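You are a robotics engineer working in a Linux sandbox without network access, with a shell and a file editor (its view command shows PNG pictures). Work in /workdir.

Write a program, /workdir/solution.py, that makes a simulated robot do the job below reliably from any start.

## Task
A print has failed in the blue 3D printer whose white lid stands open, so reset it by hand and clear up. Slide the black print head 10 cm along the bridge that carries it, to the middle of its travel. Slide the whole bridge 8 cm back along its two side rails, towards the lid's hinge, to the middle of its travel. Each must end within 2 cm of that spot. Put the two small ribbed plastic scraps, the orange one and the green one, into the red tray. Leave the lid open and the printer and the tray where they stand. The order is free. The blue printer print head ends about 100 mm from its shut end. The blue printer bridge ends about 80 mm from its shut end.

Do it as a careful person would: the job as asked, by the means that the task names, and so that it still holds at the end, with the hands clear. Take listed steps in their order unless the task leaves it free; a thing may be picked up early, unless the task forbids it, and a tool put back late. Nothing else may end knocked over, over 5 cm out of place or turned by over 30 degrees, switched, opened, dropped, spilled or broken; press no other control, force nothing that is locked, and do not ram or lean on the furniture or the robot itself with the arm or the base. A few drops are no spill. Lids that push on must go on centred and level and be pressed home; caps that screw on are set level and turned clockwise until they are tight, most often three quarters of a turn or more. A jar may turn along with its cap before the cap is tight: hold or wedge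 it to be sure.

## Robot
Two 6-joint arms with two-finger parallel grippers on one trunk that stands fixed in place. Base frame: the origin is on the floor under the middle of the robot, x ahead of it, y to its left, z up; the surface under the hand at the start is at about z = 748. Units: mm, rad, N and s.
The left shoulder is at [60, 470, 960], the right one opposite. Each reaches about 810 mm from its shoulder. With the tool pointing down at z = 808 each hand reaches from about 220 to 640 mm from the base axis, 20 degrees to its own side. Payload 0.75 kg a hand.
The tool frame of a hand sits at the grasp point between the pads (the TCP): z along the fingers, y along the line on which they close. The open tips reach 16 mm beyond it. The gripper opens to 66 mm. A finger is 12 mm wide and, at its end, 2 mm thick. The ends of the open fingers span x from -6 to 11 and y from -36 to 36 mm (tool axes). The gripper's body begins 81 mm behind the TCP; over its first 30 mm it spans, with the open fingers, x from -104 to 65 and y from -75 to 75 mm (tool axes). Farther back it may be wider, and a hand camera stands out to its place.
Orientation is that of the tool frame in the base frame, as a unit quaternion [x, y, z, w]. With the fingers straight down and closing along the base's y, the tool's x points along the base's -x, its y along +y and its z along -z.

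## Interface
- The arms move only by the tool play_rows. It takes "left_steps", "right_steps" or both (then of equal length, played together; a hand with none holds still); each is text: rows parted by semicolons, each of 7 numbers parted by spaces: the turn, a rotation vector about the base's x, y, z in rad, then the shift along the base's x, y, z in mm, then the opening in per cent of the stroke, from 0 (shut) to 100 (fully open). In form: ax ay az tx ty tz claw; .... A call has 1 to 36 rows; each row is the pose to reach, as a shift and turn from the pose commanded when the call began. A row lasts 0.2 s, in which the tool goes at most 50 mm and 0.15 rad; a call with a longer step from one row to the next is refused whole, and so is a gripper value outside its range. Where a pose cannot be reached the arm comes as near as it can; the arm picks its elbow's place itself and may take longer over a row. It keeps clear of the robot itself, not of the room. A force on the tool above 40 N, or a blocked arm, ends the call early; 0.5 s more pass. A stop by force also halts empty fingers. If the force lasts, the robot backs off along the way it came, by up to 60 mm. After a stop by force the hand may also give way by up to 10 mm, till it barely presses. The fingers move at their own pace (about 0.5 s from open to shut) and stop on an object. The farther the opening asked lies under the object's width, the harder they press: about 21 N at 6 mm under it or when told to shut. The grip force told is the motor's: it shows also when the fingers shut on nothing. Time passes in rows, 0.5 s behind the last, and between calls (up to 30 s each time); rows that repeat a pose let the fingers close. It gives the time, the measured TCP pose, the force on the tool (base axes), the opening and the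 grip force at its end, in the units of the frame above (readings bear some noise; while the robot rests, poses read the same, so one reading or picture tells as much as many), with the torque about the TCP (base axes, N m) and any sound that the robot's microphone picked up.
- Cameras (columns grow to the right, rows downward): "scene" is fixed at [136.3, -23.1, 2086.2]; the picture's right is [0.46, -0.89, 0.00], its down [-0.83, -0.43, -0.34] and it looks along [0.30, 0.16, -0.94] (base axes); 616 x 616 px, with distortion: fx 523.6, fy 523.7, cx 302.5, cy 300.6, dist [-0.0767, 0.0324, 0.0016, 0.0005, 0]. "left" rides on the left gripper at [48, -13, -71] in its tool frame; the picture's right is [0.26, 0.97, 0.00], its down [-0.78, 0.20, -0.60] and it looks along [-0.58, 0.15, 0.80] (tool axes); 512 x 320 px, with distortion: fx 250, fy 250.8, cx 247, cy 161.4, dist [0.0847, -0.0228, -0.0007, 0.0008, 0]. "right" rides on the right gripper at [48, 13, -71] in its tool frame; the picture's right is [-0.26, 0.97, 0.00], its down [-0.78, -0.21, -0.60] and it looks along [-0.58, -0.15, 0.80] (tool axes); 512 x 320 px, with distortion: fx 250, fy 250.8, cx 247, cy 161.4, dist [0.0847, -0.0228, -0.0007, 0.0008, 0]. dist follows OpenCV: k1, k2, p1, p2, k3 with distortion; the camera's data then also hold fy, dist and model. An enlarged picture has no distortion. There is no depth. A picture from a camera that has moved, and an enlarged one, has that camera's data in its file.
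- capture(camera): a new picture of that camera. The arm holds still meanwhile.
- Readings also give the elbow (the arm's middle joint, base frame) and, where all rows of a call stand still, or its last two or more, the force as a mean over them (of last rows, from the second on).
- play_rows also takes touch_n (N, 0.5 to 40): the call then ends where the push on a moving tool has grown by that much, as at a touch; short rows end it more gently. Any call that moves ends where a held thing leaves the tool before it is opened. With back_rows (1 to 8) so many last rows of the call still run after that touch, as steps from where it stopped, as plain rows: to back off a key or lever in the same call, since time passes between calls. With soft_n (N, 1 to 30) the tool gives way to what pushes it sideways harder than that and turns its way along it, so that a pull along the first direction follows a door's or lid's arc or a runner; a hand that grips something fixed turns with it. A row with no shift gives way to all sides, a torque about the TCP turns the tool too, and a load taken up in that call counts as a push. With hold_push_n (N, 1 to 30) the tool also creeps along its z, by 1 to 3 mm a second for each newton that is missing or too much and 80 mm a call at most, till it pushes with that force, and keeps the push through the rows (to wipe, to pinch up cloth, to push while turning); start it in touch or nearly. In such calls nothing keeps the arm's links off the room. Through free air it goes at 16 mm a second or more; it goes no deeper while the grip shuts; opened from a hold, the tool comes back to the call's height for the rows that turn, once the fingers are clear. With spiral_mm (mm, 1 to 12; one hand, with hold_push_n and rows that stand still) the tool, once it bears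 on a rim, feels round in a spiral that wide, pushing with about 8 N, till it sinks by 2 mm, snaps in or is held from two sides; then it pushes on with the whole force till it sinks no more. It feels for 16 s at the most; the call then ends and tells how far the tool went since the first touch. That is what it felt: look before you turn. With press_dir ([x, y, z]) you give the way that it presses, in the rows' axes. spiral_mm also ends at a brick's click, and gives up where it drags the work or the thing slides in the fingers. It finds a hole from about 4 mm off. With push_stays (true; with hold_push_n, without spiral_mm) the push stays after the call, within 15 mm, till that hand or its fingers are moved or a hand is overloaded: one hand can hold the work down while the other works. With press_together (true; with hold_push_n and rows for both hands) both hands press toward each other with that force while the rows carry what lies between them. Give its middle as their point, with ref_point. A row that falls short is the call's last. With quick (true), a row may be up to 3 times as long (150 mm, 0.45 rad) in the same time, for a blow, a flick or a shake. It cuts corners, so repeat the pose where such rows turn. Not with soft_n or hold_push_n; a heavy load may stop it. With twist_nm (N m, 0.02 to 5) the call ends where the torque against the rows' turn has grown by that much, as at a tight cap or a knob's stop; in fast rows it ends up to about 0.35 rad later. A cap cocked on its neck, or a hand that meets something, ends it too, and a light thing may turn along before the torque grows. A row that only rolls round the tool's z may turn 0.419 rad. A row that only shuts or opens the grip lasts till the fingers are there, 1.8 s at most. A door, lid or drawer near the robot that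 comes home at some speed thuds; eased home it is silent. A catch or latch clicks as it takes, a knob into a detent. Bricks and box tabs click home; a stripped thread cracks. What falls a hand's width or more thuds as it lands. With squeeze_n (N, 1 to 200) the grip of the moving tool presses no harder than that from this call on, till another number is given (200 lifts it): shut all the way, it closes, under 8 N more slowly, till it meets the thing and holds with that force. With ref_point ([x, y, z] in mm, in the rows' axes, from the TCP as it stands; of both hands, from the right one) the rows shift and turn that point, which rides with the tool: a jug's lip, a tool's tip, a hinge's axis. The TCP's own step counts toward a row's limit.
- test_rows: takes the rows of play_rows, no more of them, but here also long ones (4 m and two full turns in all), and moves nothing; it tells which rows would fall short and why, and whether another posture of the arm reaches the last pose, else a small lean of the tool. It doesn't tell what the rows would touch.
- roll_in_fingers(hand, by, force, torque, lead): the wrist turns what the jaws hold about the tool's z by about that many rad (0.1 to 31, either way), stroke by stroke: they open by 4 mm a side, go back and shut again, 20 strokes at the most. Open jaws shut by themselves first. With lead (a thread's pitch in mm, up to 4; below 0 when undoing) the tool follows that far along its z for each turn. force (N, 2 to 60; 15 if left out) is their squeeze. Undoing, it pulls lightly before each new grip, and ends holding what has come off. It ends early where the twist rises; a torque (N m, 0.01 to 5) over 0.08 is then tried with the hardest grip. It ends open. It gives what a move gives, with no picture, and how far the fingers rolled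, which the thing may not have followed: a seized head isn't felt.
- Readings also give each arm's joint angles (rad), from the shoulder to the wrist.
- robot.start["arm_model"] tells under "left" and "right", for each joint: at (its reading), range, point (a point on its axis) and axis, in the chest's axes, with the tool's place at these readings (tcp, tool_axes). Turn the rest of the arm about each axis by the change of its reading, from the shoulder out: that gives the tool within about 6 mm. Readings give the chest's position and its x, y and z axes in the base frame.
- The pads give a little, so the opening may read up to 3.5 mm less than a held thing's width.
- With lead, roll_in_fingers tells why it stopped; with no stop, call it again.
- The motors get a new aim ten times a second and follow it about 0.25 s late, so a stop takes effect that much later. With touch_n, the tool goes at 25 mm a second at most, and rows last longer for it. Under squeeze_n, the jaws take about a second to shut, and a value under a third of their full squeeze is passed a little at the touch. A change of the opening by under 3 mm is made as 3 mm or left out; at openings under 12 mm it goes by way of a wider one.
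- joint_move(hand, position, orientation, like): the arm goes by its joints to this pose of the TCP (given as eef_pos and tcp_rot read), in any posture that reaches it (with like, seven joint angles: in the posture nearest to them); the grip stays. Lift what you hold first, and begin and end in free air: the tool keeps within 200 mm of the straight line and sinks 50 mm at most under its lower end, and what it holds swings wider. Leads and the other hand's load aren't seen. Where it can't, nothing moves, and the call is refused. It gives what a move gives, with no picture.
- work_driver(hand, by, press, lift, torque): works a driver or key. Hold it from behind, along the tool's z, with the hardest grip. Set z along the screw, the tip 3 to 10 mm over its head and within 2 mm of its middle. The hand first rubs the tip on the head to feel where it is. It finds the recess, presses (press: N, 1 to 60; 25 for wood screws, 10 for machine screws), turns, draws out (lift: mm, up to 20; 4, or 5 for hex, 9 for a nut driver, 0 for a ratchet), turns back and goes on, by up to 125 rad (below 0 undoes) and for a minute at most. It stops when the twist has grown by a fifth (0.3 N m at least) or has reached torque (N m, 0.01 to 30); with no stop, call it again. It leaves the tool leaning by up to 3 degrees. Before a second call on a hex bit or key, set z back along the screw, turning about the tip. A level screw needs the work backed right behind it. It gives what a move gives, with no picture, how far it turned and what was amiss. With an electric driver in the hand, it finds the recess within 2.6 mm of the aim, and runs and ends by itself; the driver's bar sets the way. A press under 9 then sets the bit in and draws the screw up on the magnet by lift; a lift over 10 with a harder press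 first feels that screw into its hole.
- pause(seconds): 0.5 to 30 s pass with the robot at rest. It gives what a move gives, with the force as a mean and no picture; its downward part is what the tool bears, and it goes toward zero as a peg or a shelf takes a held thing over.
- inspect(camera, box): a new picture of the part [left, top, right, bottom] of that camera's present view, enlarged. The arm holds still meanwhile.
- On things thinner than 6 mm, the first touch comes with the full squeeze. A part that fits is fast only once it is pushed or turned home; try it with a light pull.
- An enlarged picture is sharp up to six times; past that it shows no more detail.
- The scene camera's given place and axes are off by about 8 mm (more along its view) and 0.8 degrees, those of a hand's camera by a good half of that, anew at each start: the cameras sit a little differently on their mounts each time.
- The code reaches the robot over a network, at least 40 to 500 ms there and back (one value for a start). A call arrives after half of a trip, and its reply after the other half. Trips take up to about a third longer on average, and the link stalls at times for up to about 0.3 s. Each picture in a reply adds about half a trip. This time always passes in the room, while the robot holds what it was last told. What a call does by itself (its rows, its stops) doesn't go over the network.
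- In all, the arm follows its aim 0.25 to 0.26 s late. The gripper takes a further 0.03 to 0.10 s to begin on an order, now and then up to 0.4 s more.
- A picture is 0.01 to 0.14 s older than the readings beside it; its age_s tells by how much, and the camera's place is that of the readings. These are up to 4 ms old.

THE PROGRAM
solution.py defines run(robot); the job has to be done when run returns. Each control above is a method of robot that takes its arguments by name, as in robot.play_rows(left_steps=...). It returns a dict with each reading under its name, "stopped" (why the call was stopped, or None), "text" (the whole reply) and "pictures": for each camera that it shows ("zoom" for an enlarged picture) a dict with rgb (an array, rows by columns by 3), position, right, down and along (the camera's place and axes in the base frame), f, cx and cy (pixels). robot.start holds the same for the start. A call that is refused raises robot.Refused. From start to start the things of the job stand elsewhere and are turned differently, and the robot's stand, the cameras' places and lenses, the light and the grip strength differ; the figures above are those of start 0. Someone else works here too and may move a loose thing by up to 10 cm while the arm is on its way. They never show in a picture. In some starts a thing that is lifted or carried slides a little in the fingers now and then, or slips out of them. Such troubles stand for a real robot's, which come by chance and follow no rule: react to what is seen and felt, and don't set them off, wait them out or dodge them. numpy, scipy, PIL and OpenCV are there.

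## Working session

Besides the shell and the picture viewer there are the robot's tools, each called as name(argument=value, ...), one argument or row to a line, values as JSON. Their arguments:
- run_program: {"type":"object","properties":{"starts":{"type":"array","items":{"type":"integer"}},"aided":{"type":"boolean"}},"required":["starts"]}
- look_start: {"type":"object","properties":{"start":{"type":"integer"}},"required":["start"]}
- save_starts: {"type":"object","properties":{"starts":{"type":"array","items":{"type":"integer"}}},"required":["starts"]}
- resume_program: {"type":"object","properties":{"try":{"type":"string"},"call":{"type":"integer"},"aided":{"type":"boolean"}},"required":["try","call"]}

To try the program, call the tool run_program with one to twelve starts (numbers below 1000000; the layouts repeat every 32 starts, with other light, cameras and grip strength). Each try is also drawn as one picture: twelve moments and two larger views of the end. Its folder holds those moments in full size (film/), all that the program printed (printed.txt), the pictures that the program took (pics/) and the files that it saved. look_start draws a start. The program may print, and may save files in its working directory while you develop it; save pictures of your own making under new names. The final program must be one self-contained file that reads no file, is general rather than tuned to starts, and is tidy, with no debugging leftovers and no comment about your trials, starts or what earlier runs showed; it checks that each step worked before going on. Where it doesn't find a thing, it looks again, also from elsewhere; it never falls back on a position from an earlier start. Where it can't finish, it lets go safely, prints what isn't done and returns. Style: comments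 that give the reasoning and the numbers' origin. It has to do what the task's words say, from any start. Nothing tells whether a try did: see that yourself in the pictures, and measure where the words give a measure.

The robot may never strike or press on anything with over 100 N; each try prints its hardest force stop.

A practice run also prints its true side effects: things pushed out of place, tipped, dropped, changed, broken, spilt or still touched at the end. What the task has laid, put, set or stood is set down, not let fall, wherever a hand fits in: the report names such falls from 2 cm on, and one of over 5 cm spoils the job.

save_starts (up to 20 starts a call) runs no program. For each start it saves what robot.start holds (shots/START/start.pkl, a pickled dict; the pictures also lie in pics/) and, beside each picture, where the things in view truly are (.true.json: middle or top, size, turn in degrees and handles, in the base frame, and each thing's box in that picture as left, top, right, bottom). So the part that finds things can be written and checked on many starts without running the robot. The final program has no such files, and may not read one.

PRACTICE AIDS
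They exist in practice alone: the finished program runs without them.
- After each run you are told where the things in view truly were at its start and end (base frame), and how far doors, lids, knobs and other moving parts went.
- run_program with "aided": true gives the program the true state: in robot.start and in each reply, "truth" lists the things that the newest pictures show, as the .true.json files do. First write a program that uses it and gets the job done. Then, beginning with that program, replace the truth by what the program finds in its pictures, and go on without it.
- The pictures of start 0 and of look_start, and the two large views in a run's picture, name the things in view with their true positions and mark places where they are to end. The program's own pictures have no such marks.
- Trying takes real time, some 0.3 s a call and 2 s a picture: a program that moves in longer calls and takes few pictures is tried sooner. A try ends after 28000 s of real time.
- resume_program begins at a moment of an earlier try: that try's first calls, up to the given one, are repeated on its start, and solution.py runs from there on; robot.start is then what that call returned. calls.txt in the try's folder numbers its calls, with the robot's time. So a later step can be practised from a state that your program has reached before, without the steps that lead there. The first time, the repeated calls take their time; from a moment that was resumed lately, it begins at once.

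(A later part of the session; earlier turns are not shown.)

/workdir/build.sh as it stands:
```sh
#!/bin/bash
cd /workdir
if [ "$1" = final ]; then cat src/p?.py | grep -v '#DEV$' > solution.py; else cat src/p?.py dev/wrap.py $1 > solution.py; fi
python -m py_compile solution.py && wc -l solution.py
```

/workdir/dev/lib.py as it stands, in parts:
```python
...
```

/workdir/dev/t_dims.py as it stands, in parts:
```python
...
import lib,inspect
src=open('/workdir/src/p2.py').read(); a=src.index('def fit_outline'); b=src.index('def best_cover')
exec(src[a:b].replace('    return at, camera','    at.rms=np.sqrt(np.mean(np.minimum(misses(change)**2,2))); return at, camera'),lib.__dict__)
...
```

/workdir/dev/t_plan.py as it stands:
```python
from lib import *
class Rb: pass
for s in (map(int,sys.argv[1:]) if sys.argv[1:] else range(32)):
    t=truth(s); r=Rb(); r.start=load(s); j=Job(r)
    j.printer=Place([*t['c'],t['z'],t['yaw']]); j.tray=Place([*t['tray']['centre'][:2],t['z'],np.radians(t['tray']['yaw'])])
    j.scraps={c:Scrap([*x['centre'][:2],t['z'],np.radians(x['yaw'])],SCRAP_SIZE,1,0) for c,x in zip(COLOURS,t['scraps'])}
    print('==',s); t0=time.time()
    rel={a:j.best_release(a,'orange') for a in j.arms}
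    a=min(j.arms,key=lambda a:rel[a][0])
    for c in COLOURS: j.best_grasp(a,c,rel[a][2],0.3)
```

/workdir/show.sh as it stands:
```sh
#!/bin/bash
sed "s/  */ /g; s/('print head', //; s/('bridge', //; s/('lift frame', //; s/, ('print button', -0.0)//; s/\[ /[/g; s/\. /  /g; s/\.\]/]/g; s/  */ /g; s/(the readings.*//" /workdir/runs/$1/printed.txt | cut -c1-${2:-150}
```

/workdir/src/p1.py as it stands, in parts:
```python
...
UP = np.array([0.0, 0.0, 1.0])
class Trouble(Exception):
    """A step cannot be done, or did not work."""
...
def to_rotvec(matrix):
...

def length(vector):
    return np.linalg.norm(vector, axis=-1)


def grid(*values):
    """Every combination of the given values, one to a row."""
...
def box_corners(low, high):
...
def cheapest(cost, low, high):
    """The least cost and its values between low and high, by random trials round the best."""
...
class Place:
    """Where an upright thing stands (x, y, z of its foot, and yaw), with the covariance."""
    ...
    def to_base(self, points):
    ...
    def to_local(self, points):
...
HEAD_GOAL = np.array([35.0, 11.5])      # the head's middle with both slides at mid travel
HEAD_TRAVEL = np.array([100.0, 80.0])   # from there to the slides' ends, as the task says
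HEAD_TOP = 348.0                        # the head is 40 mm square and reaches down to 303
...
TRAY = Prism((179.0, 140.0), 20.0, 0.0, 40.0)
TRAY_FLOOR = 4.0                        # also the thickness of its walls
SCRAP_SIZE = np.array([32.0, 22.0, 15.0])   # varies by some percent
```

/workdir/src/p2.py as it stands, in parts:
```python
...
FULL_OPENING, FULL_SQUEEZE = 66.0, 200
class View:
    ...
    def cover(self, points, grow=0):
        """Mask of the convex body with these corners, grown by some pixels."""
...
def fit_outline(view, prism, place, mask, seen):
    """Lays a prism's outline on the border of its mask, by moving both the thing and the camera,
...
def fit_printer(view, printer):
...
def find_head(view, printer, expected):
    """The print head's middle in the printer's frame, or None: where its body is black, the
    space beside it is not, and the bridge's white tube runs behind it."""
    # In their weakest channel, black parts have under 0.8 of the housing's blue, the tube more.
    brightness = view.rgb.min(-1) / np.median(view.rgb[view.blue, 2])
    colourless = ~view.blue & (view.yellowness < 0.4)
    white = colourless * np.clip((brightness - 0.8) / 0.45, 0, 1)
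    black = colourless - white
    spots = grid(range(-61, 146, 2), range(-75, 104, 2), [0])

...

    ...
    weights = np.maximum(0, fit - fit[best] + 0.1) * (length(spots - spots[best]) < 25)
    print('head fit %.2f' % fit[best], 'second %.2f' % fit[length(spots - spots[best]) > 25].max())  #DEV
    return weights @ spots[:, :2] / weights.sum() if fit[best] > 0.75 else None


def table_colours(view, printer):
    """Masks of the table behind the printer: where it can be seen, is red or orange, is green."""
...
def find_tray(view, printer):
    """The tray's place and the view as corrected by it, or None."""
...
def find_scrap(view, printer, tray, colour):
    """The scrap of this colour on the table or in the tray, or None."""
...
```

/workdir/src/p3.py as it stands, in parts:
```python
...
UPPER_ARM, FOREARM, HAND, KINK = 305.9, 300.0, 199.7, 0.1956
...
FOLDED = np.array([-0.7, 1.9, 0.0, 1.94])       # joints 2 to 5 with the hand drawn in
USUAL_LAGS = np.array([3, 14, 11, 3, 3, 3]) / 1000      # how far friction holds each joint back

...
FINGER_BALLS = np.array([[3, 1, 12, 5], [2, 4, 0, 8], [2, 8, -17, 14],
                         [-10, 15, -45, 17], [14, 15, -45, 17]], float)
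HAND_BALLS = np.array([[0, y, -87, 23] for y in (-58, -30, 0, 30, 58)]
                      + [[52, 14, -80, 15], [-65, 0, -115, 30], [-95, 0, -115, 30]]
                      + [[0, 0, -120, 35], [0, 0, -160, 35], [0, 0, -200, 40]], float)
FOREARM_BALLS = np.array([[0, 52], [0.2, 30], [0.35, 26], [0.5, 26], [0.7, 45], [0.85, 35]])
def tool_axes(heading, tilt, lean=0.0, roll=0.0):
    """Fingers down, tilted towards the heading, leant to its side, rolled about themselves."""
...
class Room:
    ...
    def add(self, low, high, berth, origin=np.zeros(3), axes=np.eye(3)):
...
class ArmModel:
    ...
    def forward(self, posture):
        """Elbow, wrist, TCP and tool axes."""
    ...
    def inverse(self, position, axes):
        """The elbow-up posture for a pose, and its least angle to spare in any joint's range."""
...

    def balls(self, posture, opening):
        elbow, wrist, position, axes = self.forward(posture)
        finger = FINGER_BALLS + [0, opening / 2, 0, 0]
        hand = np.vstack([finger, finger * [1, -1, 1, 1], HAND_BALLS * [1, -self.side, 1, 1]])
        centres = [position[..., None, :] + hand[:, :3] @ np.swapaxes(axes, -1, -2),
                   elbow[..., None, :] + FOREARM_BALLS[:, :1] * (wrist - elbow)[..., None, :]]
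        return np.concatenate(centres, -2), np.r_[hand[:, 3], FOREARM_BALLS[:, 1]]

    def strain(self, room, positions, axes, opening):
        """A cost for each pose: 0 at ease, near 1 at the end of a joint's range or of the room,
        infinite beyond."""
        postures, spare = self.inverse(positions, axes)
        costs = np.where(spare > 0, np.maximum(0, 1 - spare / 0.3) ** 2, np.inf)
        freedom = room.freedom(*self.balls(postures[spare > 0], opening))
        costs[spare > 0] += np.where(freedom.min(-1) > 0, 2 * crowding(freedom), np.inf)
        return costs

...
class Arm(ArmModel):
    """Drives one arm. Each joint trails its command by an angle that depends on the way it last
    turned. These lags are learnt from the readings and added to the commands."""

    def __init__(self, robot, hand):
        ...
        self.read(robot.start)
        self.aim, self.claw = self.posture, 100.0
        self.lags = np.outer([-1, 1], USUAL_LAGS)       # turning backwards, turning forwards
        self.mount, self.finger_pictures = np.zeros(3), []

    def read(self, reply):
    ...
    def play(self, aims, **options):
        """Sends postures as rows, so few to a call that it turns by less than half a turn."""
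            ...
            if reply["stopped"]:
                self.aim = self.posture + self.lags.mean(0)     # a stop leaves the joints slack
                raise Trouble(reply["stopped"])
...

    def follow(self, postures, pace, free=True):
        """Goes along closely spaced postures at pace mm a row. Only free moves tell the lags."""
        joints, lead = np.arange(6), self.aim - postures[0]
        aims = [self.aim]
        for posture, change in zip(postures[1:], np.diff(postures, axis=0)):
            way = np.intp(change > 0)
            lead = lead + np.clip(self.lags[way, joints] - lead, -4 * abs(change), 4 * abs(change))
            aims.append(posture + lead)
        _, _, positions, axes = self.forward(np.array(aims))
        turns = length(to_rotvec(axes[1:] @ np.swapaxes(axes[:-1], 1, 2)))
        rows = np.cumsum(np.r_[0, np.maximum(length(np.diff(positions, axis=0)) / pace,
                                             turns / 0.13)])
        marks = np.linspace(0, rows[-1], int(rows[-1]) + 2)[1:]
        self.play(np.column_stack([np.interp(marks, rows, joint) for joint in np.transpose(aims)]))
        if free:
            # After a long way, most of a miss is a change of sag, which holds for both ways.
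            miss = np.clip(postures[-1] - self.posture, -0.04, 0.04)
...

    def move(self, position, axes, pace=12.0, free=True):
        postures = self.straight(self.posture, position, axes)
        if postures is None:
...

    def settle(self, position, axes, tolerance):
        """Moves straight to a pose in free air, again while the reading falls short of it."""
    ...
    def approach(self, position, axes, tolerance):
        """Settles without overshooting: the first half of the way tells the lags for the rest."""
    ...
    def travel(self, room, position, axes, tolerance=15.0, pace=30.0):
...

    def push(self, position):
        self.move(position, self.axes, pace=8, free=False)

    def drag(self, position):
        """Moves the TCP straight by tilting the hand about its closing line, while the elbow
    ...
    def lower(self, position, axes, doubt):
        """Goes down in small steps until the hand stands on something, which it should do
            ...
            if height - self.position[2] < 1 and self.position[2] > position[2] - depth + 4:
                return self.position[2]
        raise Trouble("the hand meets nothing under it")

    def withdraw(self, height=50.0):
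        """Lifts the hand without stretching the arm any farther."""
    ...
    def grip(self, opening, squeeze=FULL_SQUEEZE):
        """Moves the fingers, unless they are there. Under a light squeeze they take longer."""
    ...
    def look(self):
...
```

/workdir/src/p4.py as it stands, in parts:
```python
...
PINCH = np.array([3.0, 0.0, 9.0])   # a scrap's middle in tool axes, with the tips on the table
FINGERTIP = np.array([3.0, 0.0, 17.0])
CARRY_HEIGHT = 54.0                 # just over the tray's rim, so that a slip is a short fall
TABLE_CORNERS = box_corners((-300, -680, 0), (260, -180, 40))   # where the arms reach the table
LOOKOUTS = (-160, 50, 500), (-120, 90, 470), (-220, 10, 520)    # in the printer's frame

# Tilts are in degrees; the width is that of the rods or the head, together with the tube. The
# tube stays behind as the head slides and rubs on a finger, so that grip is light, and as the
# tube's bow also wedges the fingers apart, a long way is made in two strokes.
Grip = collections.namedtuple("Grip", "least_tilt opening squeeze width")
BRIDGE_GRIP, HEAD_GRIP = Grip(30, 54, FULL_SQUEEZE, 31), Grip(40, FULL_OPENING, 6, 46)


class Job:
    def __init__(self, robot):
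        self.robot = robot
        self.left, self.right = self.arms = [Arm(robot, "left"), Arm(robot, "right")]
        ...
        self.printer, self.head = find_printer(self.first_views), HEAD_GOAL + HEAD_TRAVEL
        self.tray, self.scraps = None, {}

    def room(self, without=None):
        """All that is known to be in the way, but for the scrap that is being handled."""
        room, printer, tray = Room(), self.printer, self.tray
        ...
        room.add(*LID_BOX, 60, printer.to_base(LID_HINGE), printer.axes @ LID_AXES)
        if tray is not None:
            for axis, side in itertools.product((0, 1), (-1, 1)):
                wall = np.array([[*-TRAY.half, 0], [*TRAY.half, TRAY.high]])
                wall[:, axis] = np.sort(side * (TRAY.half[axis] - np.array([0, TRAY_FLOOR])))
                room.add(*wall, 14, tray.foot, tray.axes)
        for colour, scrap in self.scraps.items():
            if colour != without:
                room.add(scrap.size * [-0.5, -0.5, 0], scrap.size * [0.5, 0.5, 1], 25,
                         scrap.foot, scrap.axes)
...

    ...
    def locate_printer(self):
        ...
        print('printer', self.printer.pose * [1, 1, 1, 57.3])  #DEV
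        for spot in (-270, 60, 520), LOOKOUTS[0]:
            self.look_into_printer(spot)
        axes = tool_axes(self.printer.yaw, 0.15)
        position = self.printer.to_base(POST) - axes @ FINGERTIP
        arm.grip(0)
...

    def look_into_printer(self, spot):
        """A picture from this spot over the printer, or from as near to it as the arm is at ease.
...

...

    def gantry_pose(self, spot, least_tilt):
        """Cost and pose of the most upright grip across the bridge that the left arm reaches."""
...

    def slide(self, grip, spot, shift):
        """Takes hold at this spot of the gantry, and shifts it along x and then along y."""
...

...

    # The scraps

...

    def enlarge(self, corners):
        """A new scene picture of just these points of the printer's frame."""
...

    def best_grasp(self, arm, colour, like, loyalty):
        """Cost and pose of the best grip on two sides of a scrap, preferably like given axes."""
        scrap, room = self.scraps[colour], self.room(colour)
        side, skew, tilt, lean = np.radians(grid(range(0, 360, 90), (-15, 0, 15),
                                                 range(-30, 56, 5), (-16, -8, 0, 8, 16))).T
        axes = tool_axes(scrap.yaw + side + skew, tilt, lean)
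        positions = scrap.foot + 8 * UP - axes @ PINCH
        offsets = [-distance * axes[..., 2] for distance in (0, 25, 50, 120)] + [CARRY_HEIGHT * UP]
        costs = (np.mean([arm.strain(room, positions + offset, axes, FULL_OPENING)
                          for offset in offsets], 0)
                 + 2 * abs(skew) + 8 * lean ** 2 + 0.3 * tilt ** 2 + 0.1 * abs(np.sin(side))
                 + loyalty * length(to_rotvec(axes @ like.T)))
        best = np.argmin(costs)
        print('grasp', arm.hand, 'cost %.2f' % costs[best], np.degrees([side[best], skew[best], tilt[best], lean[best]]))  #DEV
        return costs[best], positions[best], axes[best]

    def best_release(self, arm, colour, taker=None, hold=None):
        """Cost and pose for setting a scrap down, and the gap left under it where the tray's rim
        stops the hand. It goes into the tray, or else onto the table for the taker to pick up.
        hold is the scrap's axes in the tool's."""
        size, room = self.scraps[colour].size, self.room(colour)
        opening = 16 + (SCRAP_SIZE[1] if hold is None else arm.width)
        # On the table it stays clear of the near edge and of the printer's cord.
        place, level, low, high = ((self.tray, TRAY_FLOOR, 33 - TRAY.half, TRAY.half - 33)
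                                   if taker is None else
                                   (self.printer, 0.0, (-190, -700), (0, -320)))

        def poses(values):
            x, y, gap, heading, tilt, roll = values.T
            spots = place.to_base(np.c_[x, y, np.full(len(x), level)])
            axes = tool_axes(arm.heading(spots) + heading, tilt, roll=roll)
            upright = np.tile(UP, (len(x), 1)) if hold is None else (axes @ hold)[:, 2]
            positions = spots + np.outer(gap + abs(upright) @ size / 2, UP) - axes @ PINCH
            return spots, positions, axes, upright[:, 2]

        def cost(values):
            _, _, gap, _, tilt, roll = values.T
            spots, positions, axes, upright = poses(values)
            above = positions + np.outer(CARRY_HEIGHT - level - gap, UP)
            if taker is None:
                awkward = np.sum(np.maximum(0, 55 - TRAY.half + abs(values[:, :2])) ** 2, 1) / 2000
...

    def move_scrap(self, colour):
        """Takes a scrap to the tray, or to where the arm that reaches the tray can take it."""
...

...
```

View /workdir/view/a.png

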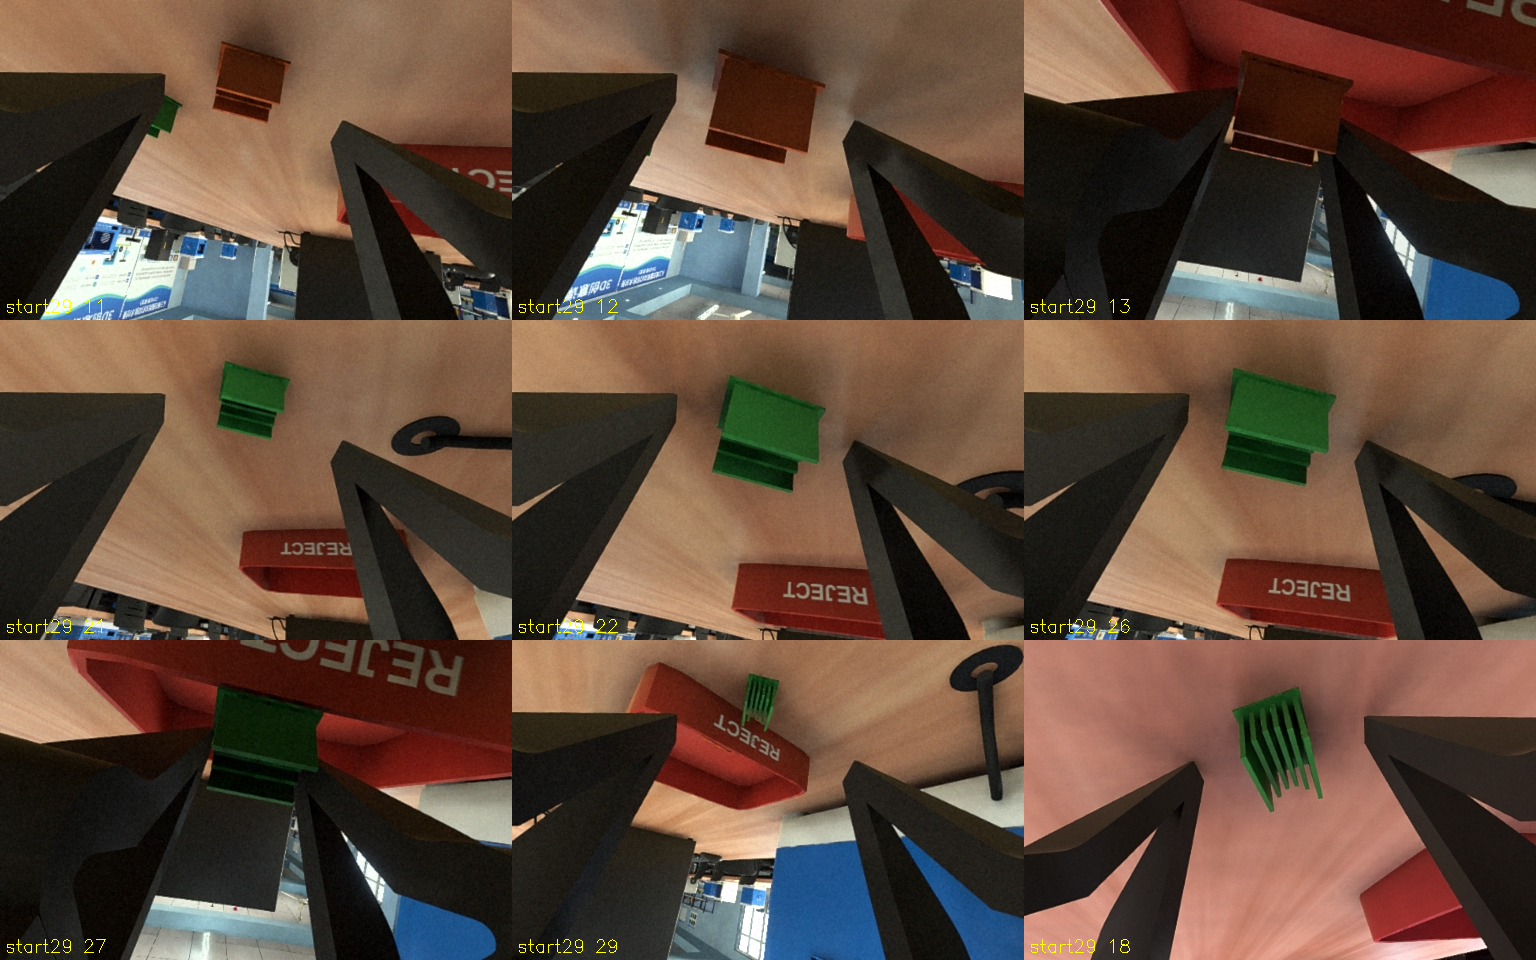

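```bash
cd /workdir/dev && cat > t_lag.py <<'E'
import re,glob,numpy as np
np.set_printoptions(precision=0,suppress=True,linewidth=200)
for f in sorted(glob.glob('/workdir/runs/01*/printed.txt')):
    for hand in 'lr':
        R=[]
        for l in open(f):
            m=re.match(r'\s+#\d+ (\w) (\S+)\s+to \[(.*?)\] err \[(.*?)\] way (\S+) lead \[(.*?)\]',l)
            if m and m[1]==hand: R.append((m[2],np.array(m[3].split(),float),np.array([1 if c=='+' else -1 for c in m[5]]),np.array(m[6].split(),float),np.array(m[4].split(),float)))
        if len(R)<15: continue
        out=[]
        for j in range(6):
            v=[(b[3][j]-a[3][j])*b[2][j]/2 for z,a,b in zip(R,R[1:],R[2:]) if a[2][j]!=b[2][j] and 15<np.linalg.norm(a[1]+a[4]-b[1])<200 and np.linalg.norm(z[1]+z[4]-a[1])>8 and a[0] not in('lower','drag','push','<lambda>') and b[0] not in('lower','drag','push','<lambda>') and a[3].any() and b[3].any()]
            out.append('%3.0f(%2.0f,%2d)'%(np.median(v),np.std(v),len(v)) if v else '    -     ')
        print(f[14:26],hand,*out)
E
python t_lag.py; cd ..; ./show.sh 014_start15 130 | sed -n '/#43 /,/#67 /p' | grep -v gantry
```

```text
010_start0/p l   3( 1, 5)  16( 2, 3)   8( 2, 4)   2( 2, 3)   3( 2, 2)   3( 1, 4)
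010_start0/p r   2( 1, 3)   5( 0, 2)  13( 0, 1)   0( 3, 6)   1( 0, 1)   3( 3, 6)
010_start4/p l   2( 2,11)  15( 7, 4)  11( 7, 9)   4( 3, 9)   5( 2, 5)   3( 5,12)
011_start10/ l   2( 1, 2)  18( 0, 2)   0( 8, 2)   2( 1, 3)   8( 5, 3)  -0( 3, 3)
011_start15/ l   4( 0, 1)  12( 0, 1)   6( 1, 3)   3( 2, 2)   5( 2, 4)   2( 0, 2)
011_start30/ l   2( 0, 1)  22( 0, 1)   8( 2, 2)   2( 0, 1)  -0( 6, 2)  20( 0, 1)
011_start6/p l   2( 1, 2)  14( 0, 1)  12( 4, 2)   4( 3, 3)   8( 3, 3)   4( 4, 3)
012_start21/ l   7( 4, 2)  33( 6, 2)   0( 0, 1)   7( 0, 1)   5( 0, 1)   3( 1, 2)
013_start10/ l   2( 2, 5)  20( 7, 3)   3( 5, 4)   4( 2, 5)   8( 4, 5)   1( 3, 5)
013_start15/ l   2( 1, 2)  11( 5, 2)   8( 8, 4)   2( 0, 1)   2( 4, 4)   4( 1, 3)
013_start5/p l   3( 0, 3)  12(12, 2)   4(10, 4)  -1( 0, 2)  -2( 4, 4)   4( 2, 3)
013_start6/p l   2( 3, 4)   6( 0, 1)  14( 3, 5)   2( 2, 6)   6( 2, 5)   2( 2, 5)
014_start15/ l   2( 3, 6)  21( 5, 4)   4( 4, 5)  -1( 0, 1)   7( 4, 3)   2( 2, 6)
014_start15/ r   1( 1, 4)  22( 5, 3)   5( 4, 8)   2( 1, 7)   5( 3, 4)   6( 5, 4)
014_start29/ l   2( 2,19)  20( 5,14)   3( 3,12)   2( 5,18)   6( 6, 9)   5( 4,18)
014_start29/ r   1( 1, 3)     -        9( 3, 3)   4( 2, 4)     -        1( 4, 3)
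014_start4/p l   2( 2,10)  25( 3, 8)   9( 7, 9)   1( 1,11)   3( 4,12)   3( 4,13)
014_start6/p l   2( 1,23)  18( 4,21)   6( 5,21)   2( 3,27)   3( 3,18)   3( 4,34)
 #43 pic4 left [44.2), 119.4), 1.2)]
printer [550.4 162.4 740.3 -4 ] cam [0.3 0 0.8 3.3 -2.8 -1.8] mount [-5.4 -0.4 4.3]
head fit 1.18 second 0.90
HEAD 45.3 120.2
 #44 l slide to [612 208 1132] err [-1.7 2.9 -8.3] way ++-+-+ lead [8 -5 -3 -10 -15 6] F [-22 12 -11] w 65.7 bend 0.46
 #45 l settle to [612 208 1132] err [2.8 0.2 -0 ] way -+-+-- lead [4 -17 17 -9 -21 0] F [-20 13 -12] w 65.7 bend 0.41
 #46 l settle to [622 207 1110] err [2.7 -1.1 7 ] way ++++-- lead [10 -48 25 -13 -22 5] F [24 -15 12] w 65.7 bend 0.47
 #47 l settle to [628 207 1088] err [0.4 0.1 -6.9] way ++++-- lead [10 -41 -4 -17 0 9] F [26 -15 9] w 65.7 bend 0.60
 #48 l settle to [628 207 1088] err [-0.2 1.4 -6.4] way ++--++ lead [8 -15 -13 -17 0 10] F [-13 5 -7] w 65.7 bend 0.60
 #49 l settle to [628 207 1088] err [-0.8 1.3 2.5] way -+-+++ lead [2 -8 -14 -14 -4 13] F [-20 12 -11] w 65.7 bend 0.57
width 47.4
 #51 l slide to [573 211 1095] err [37.3 -5.7 7.9] way ----++ lead [5 -28 -10 -16 -1 11] F [-3 0 0] w 20.8 bend 0.53
Setback: stopped in row 5 (left hand): the held thing left the tool; the commanded pose is now the measured one
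 #53 l settle to [581 222 1153] err [2.5 0.3 -1.7] way +---++ lead [5 -52 -11 -15 0 7] F [0 0 -9] w 66.0 bend 0.52
 #54 l look_into to [394 223 1225] err [-3 0.8 3.8] way ----+- lead [6 -29 -32 -16 16 6] F [6 -5 1] w 66.0 bend 0.63
 #55 pic5 left [44.2), 121.4), 1.5)]
printer [550.2 162.6 740.3 -4 ] cam [0.3 -0 0.8 3.4 -2.8 -1.8] mount [-5.3 -0.2 4.3]
head fit 1.15 second 0.84
HEAD 47.2 122.4
 #56 l slide to [610 210 1132] err [0.1 4 -7 ] way ++-+-+ lead [3 -7 -14 -6 -17 4] F [-22 12 -12] w 66.0 bend 0.45
 #57 l settle to [610 210 1132] err [3.9 -0.7 -3.8] way --++-- lead [0 -61 13 -7 -21 6] F [19 -10 7] w 66.0 bend 0.45
 #58 l settle to [620 210 1108] err [-0.1 -0.6 0.6] way +-++-- lead [5 -54 -1 -15 -7 8] F [27 -16 12] w 66.0 bend 0.55
 #59 l settle to [626 209 1088] err [-0.7 0.7 1.2] way +++--- lead [5 -8 -11 -13 -1 9] F [4 -2 8] w 66.0 bend 0.61
width 46.5
 #61 l slide to [574 214 1083] err [5.7 1.9 0.8] way ----++ lead [-6 -55 -15 -19 13 8] F [10 -2 -4] w 47.4 bend 0.60
 #62 l slide to [569 215 1083] err [4.7 1.8 1 ] way ----+- lead [-5 -30 -24 -21 18 5] F [-1 2 0] w 46.8 bend 0.59
 #63 l push to [571 172 1083] err [3.2 -2 -3.1] way -+-++- lead [-2 -15 -1 -11 -1 2] F [-23 17 -4] w 46.5 bend 0.31
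 #65 l settle to [549 186 1125] err [-0.2 -1.4 2.9] way +--+++ lead [2 -40 -28 -14 7 12] F [14 -9 5] w 66.0 bend 0.30
 #66 l look_into to [394 224 1225] err [-3.9 -2.1 4.8] way ---++- lead [11 -37 -10 -15 -2 7] F [-2 3 -11] w 66.0 bend 0.59
 #67 pic6 left [93.6), 78.4), 1.9)]
```

```bash
cd /workdir && cat > dev/ed.py <<'E'
def sub(f,a,b,n=1):
    f='/workdir/src/'+f+'.py'; s=open(f).read(); assert s.count(a)==n,(f,a,s.count(a)); open(f,'w').write(s.replace(a,b))
def between(f,a,b,new):
    f='/workdir/src/'+f+'.py'; s=open(f).read(); i=s.index(a); j=s.index(b,i) if b else len(s); open(f,'w').write(s[:i]+new+s[j:])
E
cd dev && python - <<'E'
from ed import *
sub('p3','''USUAL_LAGS = np.array([3, 14, 11, 3, 3, 3]) / 1000      # how far friction holds each joint back''',
'''FRICTION = np.array([2, 17, 6, 2, 4, 3]) / 1000     # the measured angles that it holds joints back''')
between('p3','    def balls(','    def strain(','''    def balls(self, posture, opening):
        elbow, wrist, position, axes = self.forward(posture)
        hand = np.vstack([FINGER_BALLS, FINGER_BALLS * [1, -1, 1, 1],
                          HAND_BALLS * [1, -self.side, 1, 1]])
        sides = np.repeat([1, -1, 0], [len(FINGER_BALLS), len(FINGER_BALLS), len(HAND_BALLS)])
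        local = hand[:, :3] + np.multiply.outer(opening, np.outer(sides, [0, 0.5, 0]))
        centres = [position[..., None, :] + local @ np.swapaxes(axes, -1, -2),
                   elbow[..., None, :] + FOREARM_BALLS[:, :1] * (wrist - elbow)[..., None, :]]
        return np.concatenate(centres, -2), np.r_[hand[:, 3], FOREARM_BALLS[:, 1]]

''')
sub('p3','''        freedom = room.freedom(*self.balls(postures[spare > 0], opening))
''','''        opening = np.broadcast_to(opening, spare.shape)
        freedom = room.freedom(*self.balls(postures[spare > 0], opening[spare > 0]))
''')
sub('p3','''    """Drives one arm. Each joint trails its command by an angle that depends on the way it last
    turned. These lags are learnt from the readings and added to the commands."""''',
'''    """Drives one arm. Each joint is off its command by its sag, which is learnt from the
    readings, and by its friction against the way it turns. The commands lead by both."""''')
sub('p3','''        self.aim, self.claw = self.posture, 100.0
        self.lags = np.outer([-1, 1], USUAL_LAGS)       # turning backwards, turning forwards
''','''        self.aim, self.sag, self.claw = self.posture, np.zeros(6), 100.0
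''')
sub('p3','self.aim = self.posture + self.lags.mean(0)     #','self.aim = self.posture + self.sag      #')
between('p3','    def follow(','        _, _, positions, axes = self.forward(np.array(aims))','''    def follow(self, postures, pace, free=True):
        """Goes along closely spaced postures at pace mm a row. Only free moves tell the sag."""
        aims, lead = [self.aim], self.aim - postures[0] - self.sag
        for posture, change in zip(postures[1:], np.diff(postures, axis=0)):
            lead += np.clip(FRICTION * np.sign(change) - lead, -4 * abs(change), 4 * abs(change))
            aims.append(posture + self.sag + lead)
''')
between('p3','            # After a long way, most','\n    def move(','''            # A joint that has only begun to turn back may be held anywhere within its friction.
            lag = self.aim - self.posture
            held = np.clip(lag - self.sag, -FRICTION, FRICTION)
            self.sag = lag - np.where(np.isclose(abs(lead), FRICTION), lead, held)
''')
sub('p3','''    def push(self, position):
        self.move(position, self.axes, pace=8, free=False)

''','')
sub('p3','''                return self.position[2]
        raise Trouble("the hand meets''','''                self.play(np.array([self.posture + self.sag]))      # rest there without pressing
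                return height
        raise Trouble("the hand meets''')
sub('p4','''    def room(self, without=None):
        """All that is known to be in the way, but for the scrap that is being handled."""''',
'''    def room(self, without=None, into_tray=False):
        """All that is known to be in the way, but for the scrap that is being handled."""''')
sub('p4','''        if tray is not None:
            for axis''','''        if into_tray:
            for axis''')
sub('p4','''                room.add(*wall, 14, tray.foot, tray.axes)
''','''                room.add(*wall, 14, tray.foot, tray.axes)
        elif tray is not None:
            room.add((*-TRAY.half, 0), (*TRAY.half, TRAY.high), 35, tray.foot, tray.axes)
''')
between('p4','        for spot in (-270, 60, 520), LOOKOUTS[0]:','        axes = tool_axes(self.printer.yaw, 0.15)','''        for spot in (-270, 60, 520), LOOKOUTS[0]:
            self.go_over_printer(spot)
            self.look_at_printer()
''')
between('p4','    def look_into_printer(','    def gantry_pose(','''    def go_over_printer(self, spot):
        """Takes the left hand's camera to this spot, or as near to it as the arm is at ease."""
        back, down, tilt = grid(range(0, 91, 15), range(0, 61, 15), (0.25, 0.35, 0.45)).T
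        positions = self.printer.to_base(spot - np.c_[back, 0 * back, down])
        axes = tool_axes(self.printer.yaw, tilt)
        best = np.argmin(self.left.strain(self.room(), positions, axes, FULL_OPENING)
                         + tilt + (back + down) / 200)
        self.left.travel(self.room(), positions[best], axes[best], tolerance=25)

    def look_at_printer(self):
        """Corrects the printer's place by the housing's outline in a new picture. Gives the
        head's place in the printer, if it is seen, and how far the hand is from its reading."""
        fit = fit_printer(self.left.look(), self.printer)
        if fit is None:
            print('no fit')  #DEV
            return None, np.zeros(3)
        self.printer, view = fit
        print('printer', self.printer.pose * [1, 1, 1, 57.3], 'cam', view.change * np.repeat([1, 57.3], 3), 'mount', self.left.mount)  #DEV
        return find_head(view, self.printer, self.head), view.change[:3]

    def locate_head(self):
        for spot in LOOKOUTS:
            self.go_over_printer(spot)
            head, _ = self.look_at_printer()
            if head is not None:
                return head
        raise Trouble("the print head is not to be seen")

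''')
between('p4','    def slide(','    # The scraps','''    def slide(self, grip, spot, shift, squeeze):
        """Takes hold at this spot of the gantry, and shifts it along x and then along y."""
        arm = self.left
        _, position, axes = self.gantry_pose(spot, grip.least_tilt)
        above = 25 * UP - 25 * axes[:, 2]
        arm.travel(self.room(), position + above, axes, tolerance=10)
        # A finger that came down on the gantry would press it down, so aim again from here.
        head, error = self.look_at_printer()
        if head is None or abs(head[1] - self.head[1]) > 20:
            raise Trouble("the bridge is not under the hand")
        position = self.printer.to_base(np.add(spot, (0, head[1] - self.head[1] - error[1], 0)))
        arm.settle(position + above / 2, axes, 6)
        arm.grip(grip.opening)
        arm.settle(position, axes, 4)
        arm.grip(0, squeeze)
        print('width', arm.width)  #DEV
        if abs(arm.width - grip.width) > 11:
            raise Trouble("the fingers have missed their hold on the gantry")
        goal = np.r_[arm.position[:2], position[2]]
        for direction, distance in zip(self.printer.axes.T, shift):
            aim = goal = goal + distance * direction
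            for _ in range(3):      # the load holds the hand back, so aim on by what is missing
                if min(abs(distance), abs((goal - arm.position) @ direction)) > 4:
                    arm.drag(aim)
                    aim = aim + direction * np.clip((goal - arm.position) @ direction, -12, 12)
        self.head = self.head + shift
        arm.grip(grip.opening)
        arm.withdraw()
        arm.grip(FULL_OPENING)

    def reset_printer(self):
        """Looks where the head stands, and takes it one stroke nearer to its goal."""
        x, y = self.head = self.locate_head()
        miss, last_miss = HEAD_GOAL - self.head, self.head_miss
        if abs(miss).max() < 10:        # half of what the task allows; the rest is for the camera
            return True
        self.head_miss = length(miss)
        if self.head_miss > last_miss - 8:      # no headway, so try the next squeeze
            self.squeezes.rotate(-1)
        # The bridge goes first, as there is little room for the hand beside the door. It stops
        # halfway if the head would otherwise get out of reach.
        stop = min(HEAD_GOAL[1], HEAD_GOAL[1] + HEAD_TRAVEL[1] / 2, key=lambda level: level / 500
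                   + self.gantry_pose((x - 15, level, HEAD_TOP), HEAD_GRIP.least_tilt)[0])
        if miss[0] < -65 and y > stop + 20:
            self.slide(BRIDGE_GRIP, (-35, y - 6, 340), (0, stop - y), FULL_SQUEEZE)
        elif miss[0] < -65:
            self.slide(HEAD_GRIP, (x - 17, y - 1, HEAD_TOP), (miss[0] / 2, 0), self.squeezes[0])
        else:
            self.slide(HEAD_GRIP, (x - 10, y - 3, HEAD_TOP - 4), miss, self.squeezes[0])
        return False

''')
between('p4','# Tilts are in degrees','\n\nclass Job','''# Tilts are in degrees; the width is that of the rods or the head, together with the tube.
Grip = collections.namedtuple("Grip", "least_tilt opening width")
BRIDGE_GRIP, HEAD_GRIP = Grip(30, 54, 31), Grip(40, FULL_OPENING, 46)
# The tube stays behind as the head slides, rubs on a finger and wedges the fingers apart with
# its bow. So the head is held lightly, and a long way is made in two strokes.
HEAD_SQUEEZES = 6, 10, 4, 16
''')
sub('p4','''        self.tray, self.scraps = None, {}
''','''        self.head_miss, self.squeezes = np.inf, collections.deque(HEAD_SQUEEZES)
        self.tray, self.scraps = None, {}
''')
sub('p2',"if fit[best] > 0.75 else None","if fit[best] > 0.6 else None")
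sub('p2',"""    print('head fit %.2f' % fit[best],""","""    print('HEAD', weights @ spots[:, :2] / weights.sum() * [-1, 1] + [135, 68.5], 'fit %.2f' % fit[best],""")
between('p4','    def best_grasp(','    def move_scrap(','''    def best_grasp(self, arm, colour, like, loyalty):
        """Cost, pose and opening for a grip on two sides of a scrap, preferably with axes like
        the given ones. Near a wall it may be skewed, off the middle or less open."""
        scrap, room = self.scraps[colour], self.room(colour)

        def poses(values):
            side, skew, tilt, lean, along, opening = values.T
            heading = scrap.yaw + np.floor(side) * np.pi / 2 + skew
            axes = tool_axes(heading, tilt, lean)
            offsets = np.c_[along * np.cos(heading), along * np.sin(heading),
                            9 + opening / 2 * abs(lean)]
            return scrap.foot + offsets - axes @ PINCH, axes

        def cost(values):
            side, skew, tilt, lean, along, opening = values.T
            positions, axes = poses(values)
            stages = [(positions, opening), (positions + LIFT * UP, opening)]
            stages.extend((positions - back * axes[..., 2], FULL_OPENING) for back in (50, 120))
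            slack = opening - scrap.size[1 - np.intp(side) % 2]
            return (np.mean([arm.strain(room, at, axes, width) for at, width in stages], 0)
                    + np.interp(slack, (8, 12, 24, 44), (9, 0.8, 0.25, 0)) + abs(along) / 20
                    + 2 * abs(skew) + abs(lean) + 5 * lean ** 2 + 0.3 * tilt ** 2
                    + loyalty * angle_between(axes, like))

        least, values = cheapest(cost, (0, -0.3, -0.5, -0.3, -7, 32), (3.99, 0.3, 1, 0.3, 7, 66))
        (position,), (axes,) = poses(values[None])
        print('grasp', arm.hand, 'cost %.2f' % least, values * [1, 57.3, 57.3, 57.3, 1, 1])  #DEV
        return least, position, axes, values[-1]

    def best_release(self, arm, colour, taker=None, hold=None):
        """Cost and pose for setting a scrap down, and the gap left under it where the tray's rim
        stops the hand. It goes into the tray, or else onto the table for the taker to pick up.
        hold is the scrap's axes in the tool's."""
        size, room = self.scraps[colour].size, self.room(colour, into_tray=taker is None)
        opening = 16 + (SCRAP_SIZE[1] if hold is None else arm.width)
        # On the table it stays clear of the near edge and of the printer's cord.
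        place, level, low, high = ((self.tray, TRAY_FLOOR, 33 - TRAY.half, TRAY.half - 33)
                                   if taker is None else
                                   (self.printer, 0.0, (-190, -700), (0, -320)))

        def poses(values):
            x, y, gap, heading, tilt, roll = values.T
            spots = place.to_base(np.c_[x, y, np.full(len(x), level)])
            axes = tool_axes(arm.heading(spots) + heading, tilt, roll=roll)
            upright = np.tile(UP, (len(x), 1)) if hold is None else (axes @ hold)[:, 2]
            positions = spots + np.outer(gap + abs(upright) @ size / 2, UP) - axes @ PINCH
            return spots, positions, axes, upright[:, 2]

        def cost(values):
            _, _, gap, _, tilt, roll = values.T
            spots, positions, axes, upright = poses(values)
            above = positions + np.outer(OVER_RIM - gap, UP)
            if taker is None:
                awkward = np.sum(np.maximum(0, 55 - TRAY.half + abs(values[:, :2])) ** 2, 1) / 2000
            else:
                awkward = length(spots - taker.shoulder) / 200 + taker.strain(
                    room, spots + 17 * UP, tool_axes(taker.heading(spots), 0.25), 2 * FULL_OPENING)
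            return (awkward + np.interp(gap, (0, 12, 20, 36), (0, 0.7, 1.8, 3.0))
                    + sum(arm.strain(room, at, axes, opening) for at in (positions, above))
                    + 0.3 * tilt ** 2 + 0.05 * abs(roll) + 2 * (1 - upright))

        least, values = cheapest(cost, (*low, 0, -1.0, 0.0, -1.5), (*high, 36, 1.1, 1.0, 1.5))
        _, (position,), (axes,), _ = poses(values[None])
        if np.isfinite(least): print('release', arm.hand, 'cost %.2f' % least, values * [1, 1, 1, 57.3, 57.3, 57.3], 'bend %.2f' % (arm.inverse(position, axes)[0][2] - KINK), np.int32(room.freedom(*arm.balls(arm.inverse(position, axes)[0], opening))[3:] * room.berths[3:]))  #DEV
        return least, position, axes, values[2]

    def pick(self, arm, colour, like):
        """Goes to a scrap by the hand's camera, grips and lifts it. Gives its axes in the tool's."""
        cost, position, axes, opening = self.best_grasp(arm, colour, like, 0.3)
        for distance in (120, 50, 50, 50, 50, 50):
            arm.travel(self.room(colour), position - distance * axes[:, 2], axes, distance / 5)
            scrap = find_scrap(arm.look(), self.printer, self.tray, colour)
            if scrap is None:
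                raise Trouble(f"the {colour} scrap is no longer there")
            print(colour, scrap.pose * [1, 1, 1, 57.3], scrap.size, 'scale %.2f misfit %.3f' % (scrap.scale, scrap.misfit), 'mount', arm.mount)  #DEV
            self.scraps[colour] = scrap
            cost, position, axes, opening = self.best_grasp(arm, colour, axes, 1.0)
            if np.isinf(cost):
                raise Trouble(f"the {colour} scrap is out of this hand's reach")
            if (length(position - 50 * axes[:, 2] - arm.position) < 14
                    and angle_between(axes, arm.axes) < 0.25):
                break
        else:
            raise Trouble(f"the hand does not get over the {colour} scrap")
        arm.grip(opening)
        arm.lower(position, axes, 5)
        arm.grip(0)
        self.check_hold(arm)
        arm.settle(arm.position + LIFT * UP, axes, 8)
        self.check_hold(arm)
        return axes.T @ scrap.axes

    @staticmethod
    def check_hold(arm):
        if arm.claw > 0 or not SCRAP_SIZE.min() - 6 < arm.width < SCRAP_SIZE.max() + 10:
            raise Trouble("the scrap is not in the fingers")

    def face_tray(self, arm, colour, hold):
        """Carries a scrap to just before the tray's wall, where the hand's camera has most of
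        the tray in view, and measures the tray from there."""
        _, position, axes, gap = self.best_release(arm, colour, None, hold)
        sight = axes @ SIGHT * [1, 1, 0]
        line = position - np.outer(range(0, 260, 5), sight / length(sight))
        outside = np.max(abs(self.tray.to_local(line)[:, :2]) - TRAY.half, 1) > 45
        arm.travel(self.room(colour), line[np.argmax(outside)] + (OVER_RIM - gap) * UP, axes, 8, 20)
        view = arm.look()
        seen, red, _ = table_colours(view, self.printer)
        seen &= ~view.cover(arm.position + (PINCH + box_corners([-17] * 3, [17] * 3)) @ arm.axes.T)
        fit = (fit_outline(view, TRAY, Place(self.tray.pose, (12, 12, 1, 0.04)), red, seen)
               or find_tray(self.enlarge(TABLE_CORNERS), self.printer))
        before, self.tray = self.tray, fit and fit[0]
        if fit: print('tray', self.tray.pose * [1, 1, 1, 57.3], 'cam', fit[1].change * np.repeat([1, 57.3], 3), 'sd', np.sqrt(np.diag(self.tray.covariance))[:2])  #DEV
        if self.tray is None or length(self.tray.foot - before.foot) > 30:
            raise Trouble("the tray is no longer there")

    def set_down(self, arm, colour, taker, hold):
        if taker is None:
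            self.face_tray(arm, colour, hold)
        cost, position, axes, gap = self.best_release(arm, colour, taker, hold)
        if np.isinf(cost):
            raise Trouble("there is no place for the scrap within reach")
        above = position + (OVER_RIM - gap) * UP
        arm.travel(self.room(colour, into_tray=taker is None), above, axes, 6, pace=20)
        self.check_hold(arm)
        if gap > 3:
            arm.approach(position, axes, 4)
        else:
            arm.lower(position, axes, 5)
        arm.grip(arm.width + 16)
        del self.scraps[colour]
        arm.settle(above, axes, 12)
        arm.travel(self.room(), above - 50 * axes[:, 2], axes)
        arm.grip(FULL_OPENING)

''')
sub('p4','''CARRY_HEIGHT = 54.0                 # just over the tray's rim, so that a slip is a short fall
''','''SIGHT = np.array([-0.58, 0.0, 0.8])     # the way that a hand's camera looks, in tool axes
LIFT, OVER_RIM = 40.0, 50.0         # scraps are carried low, so that a slip is a short fall
''')
sub('p1','''def length(vector):''','''def angle_between(axes, other):
    return np.arccos(np.clip((np.sum(axes * other, (-2, -1)) - 1) / 2, -1, 1))


def length(vector):''')
sub('p3','''        turns = length(to_rotvec(axes[1:] @ np.swapaxes(axes[:-1], 1, 2)))
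        rows = np.cumsum(np.r_[0, np.maximum(length(np.diff(positions, axis=0)) / pace,
                                             turns / 0.13)])
''','''        rows = np.cumsum(np.r_[0, np.maximum(length(np.diff(positions, axis=0)) / pace,
                                             angle_between(axes[1:], axes[:-1]) / 0.13)])
''')
E
cd .. && ./build.sh && cd dev && time python t_plan.py 0 14 29 2>&1 | sed 's/  */ /g; s/\. / /g' | cut -c1-150
```

```text
1280 solution.py
== 0
release left cost 3.15 [36.1 17.9 25.5 31 46.2 -0.1] bend 0.75 [ 37 31 50 93 9 67 9 127]
release right cost 0.59 [-17.5 -4.3 3.2 -12.7 33.6 0.2] bend 0.91 [ 15 231 267 13 56 51 11 68]
grasp right cost 0.48 [ 2.7 -0.1 12.9 0.1 0 66 ]
grasp right cost 0.42 [ 2.9 0 13.6 0.2 0 66 ]
== 14
release left cost 1.88 [-12 -0.9 10.3 56 48.2 20.8] bend 1.01 [17 30 28 9 64 55 8 69]
release right cost 2.97 [-37.9 16.2 24.7 3.7 45.4 0 ] bend 0.74 [ 37 177 201 9 106 56 9 52]
grasp left cost 0.85 [ 2 -0.1 34.7 -5 0 66 ]
grasp left cost 1.60 [ 3.4 0 41.7 4.6 0 57.4]
== 29
release left cost 3.73 [ 17.2 -30.8 25.3 38.6 50.7 0.8] bend 0.79 [ 37 27 39 56 24 6 89 130]
grasp left cost 0.55 [ 3.8 -0.1 24.3 -0 -0 66 ]
grasp left cost inf [ 2.5 -7.9 -25.1 -16.6 4.4 63 ]
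real	0m5.249s
user	0m5.199s
sys	0m0.172s
```

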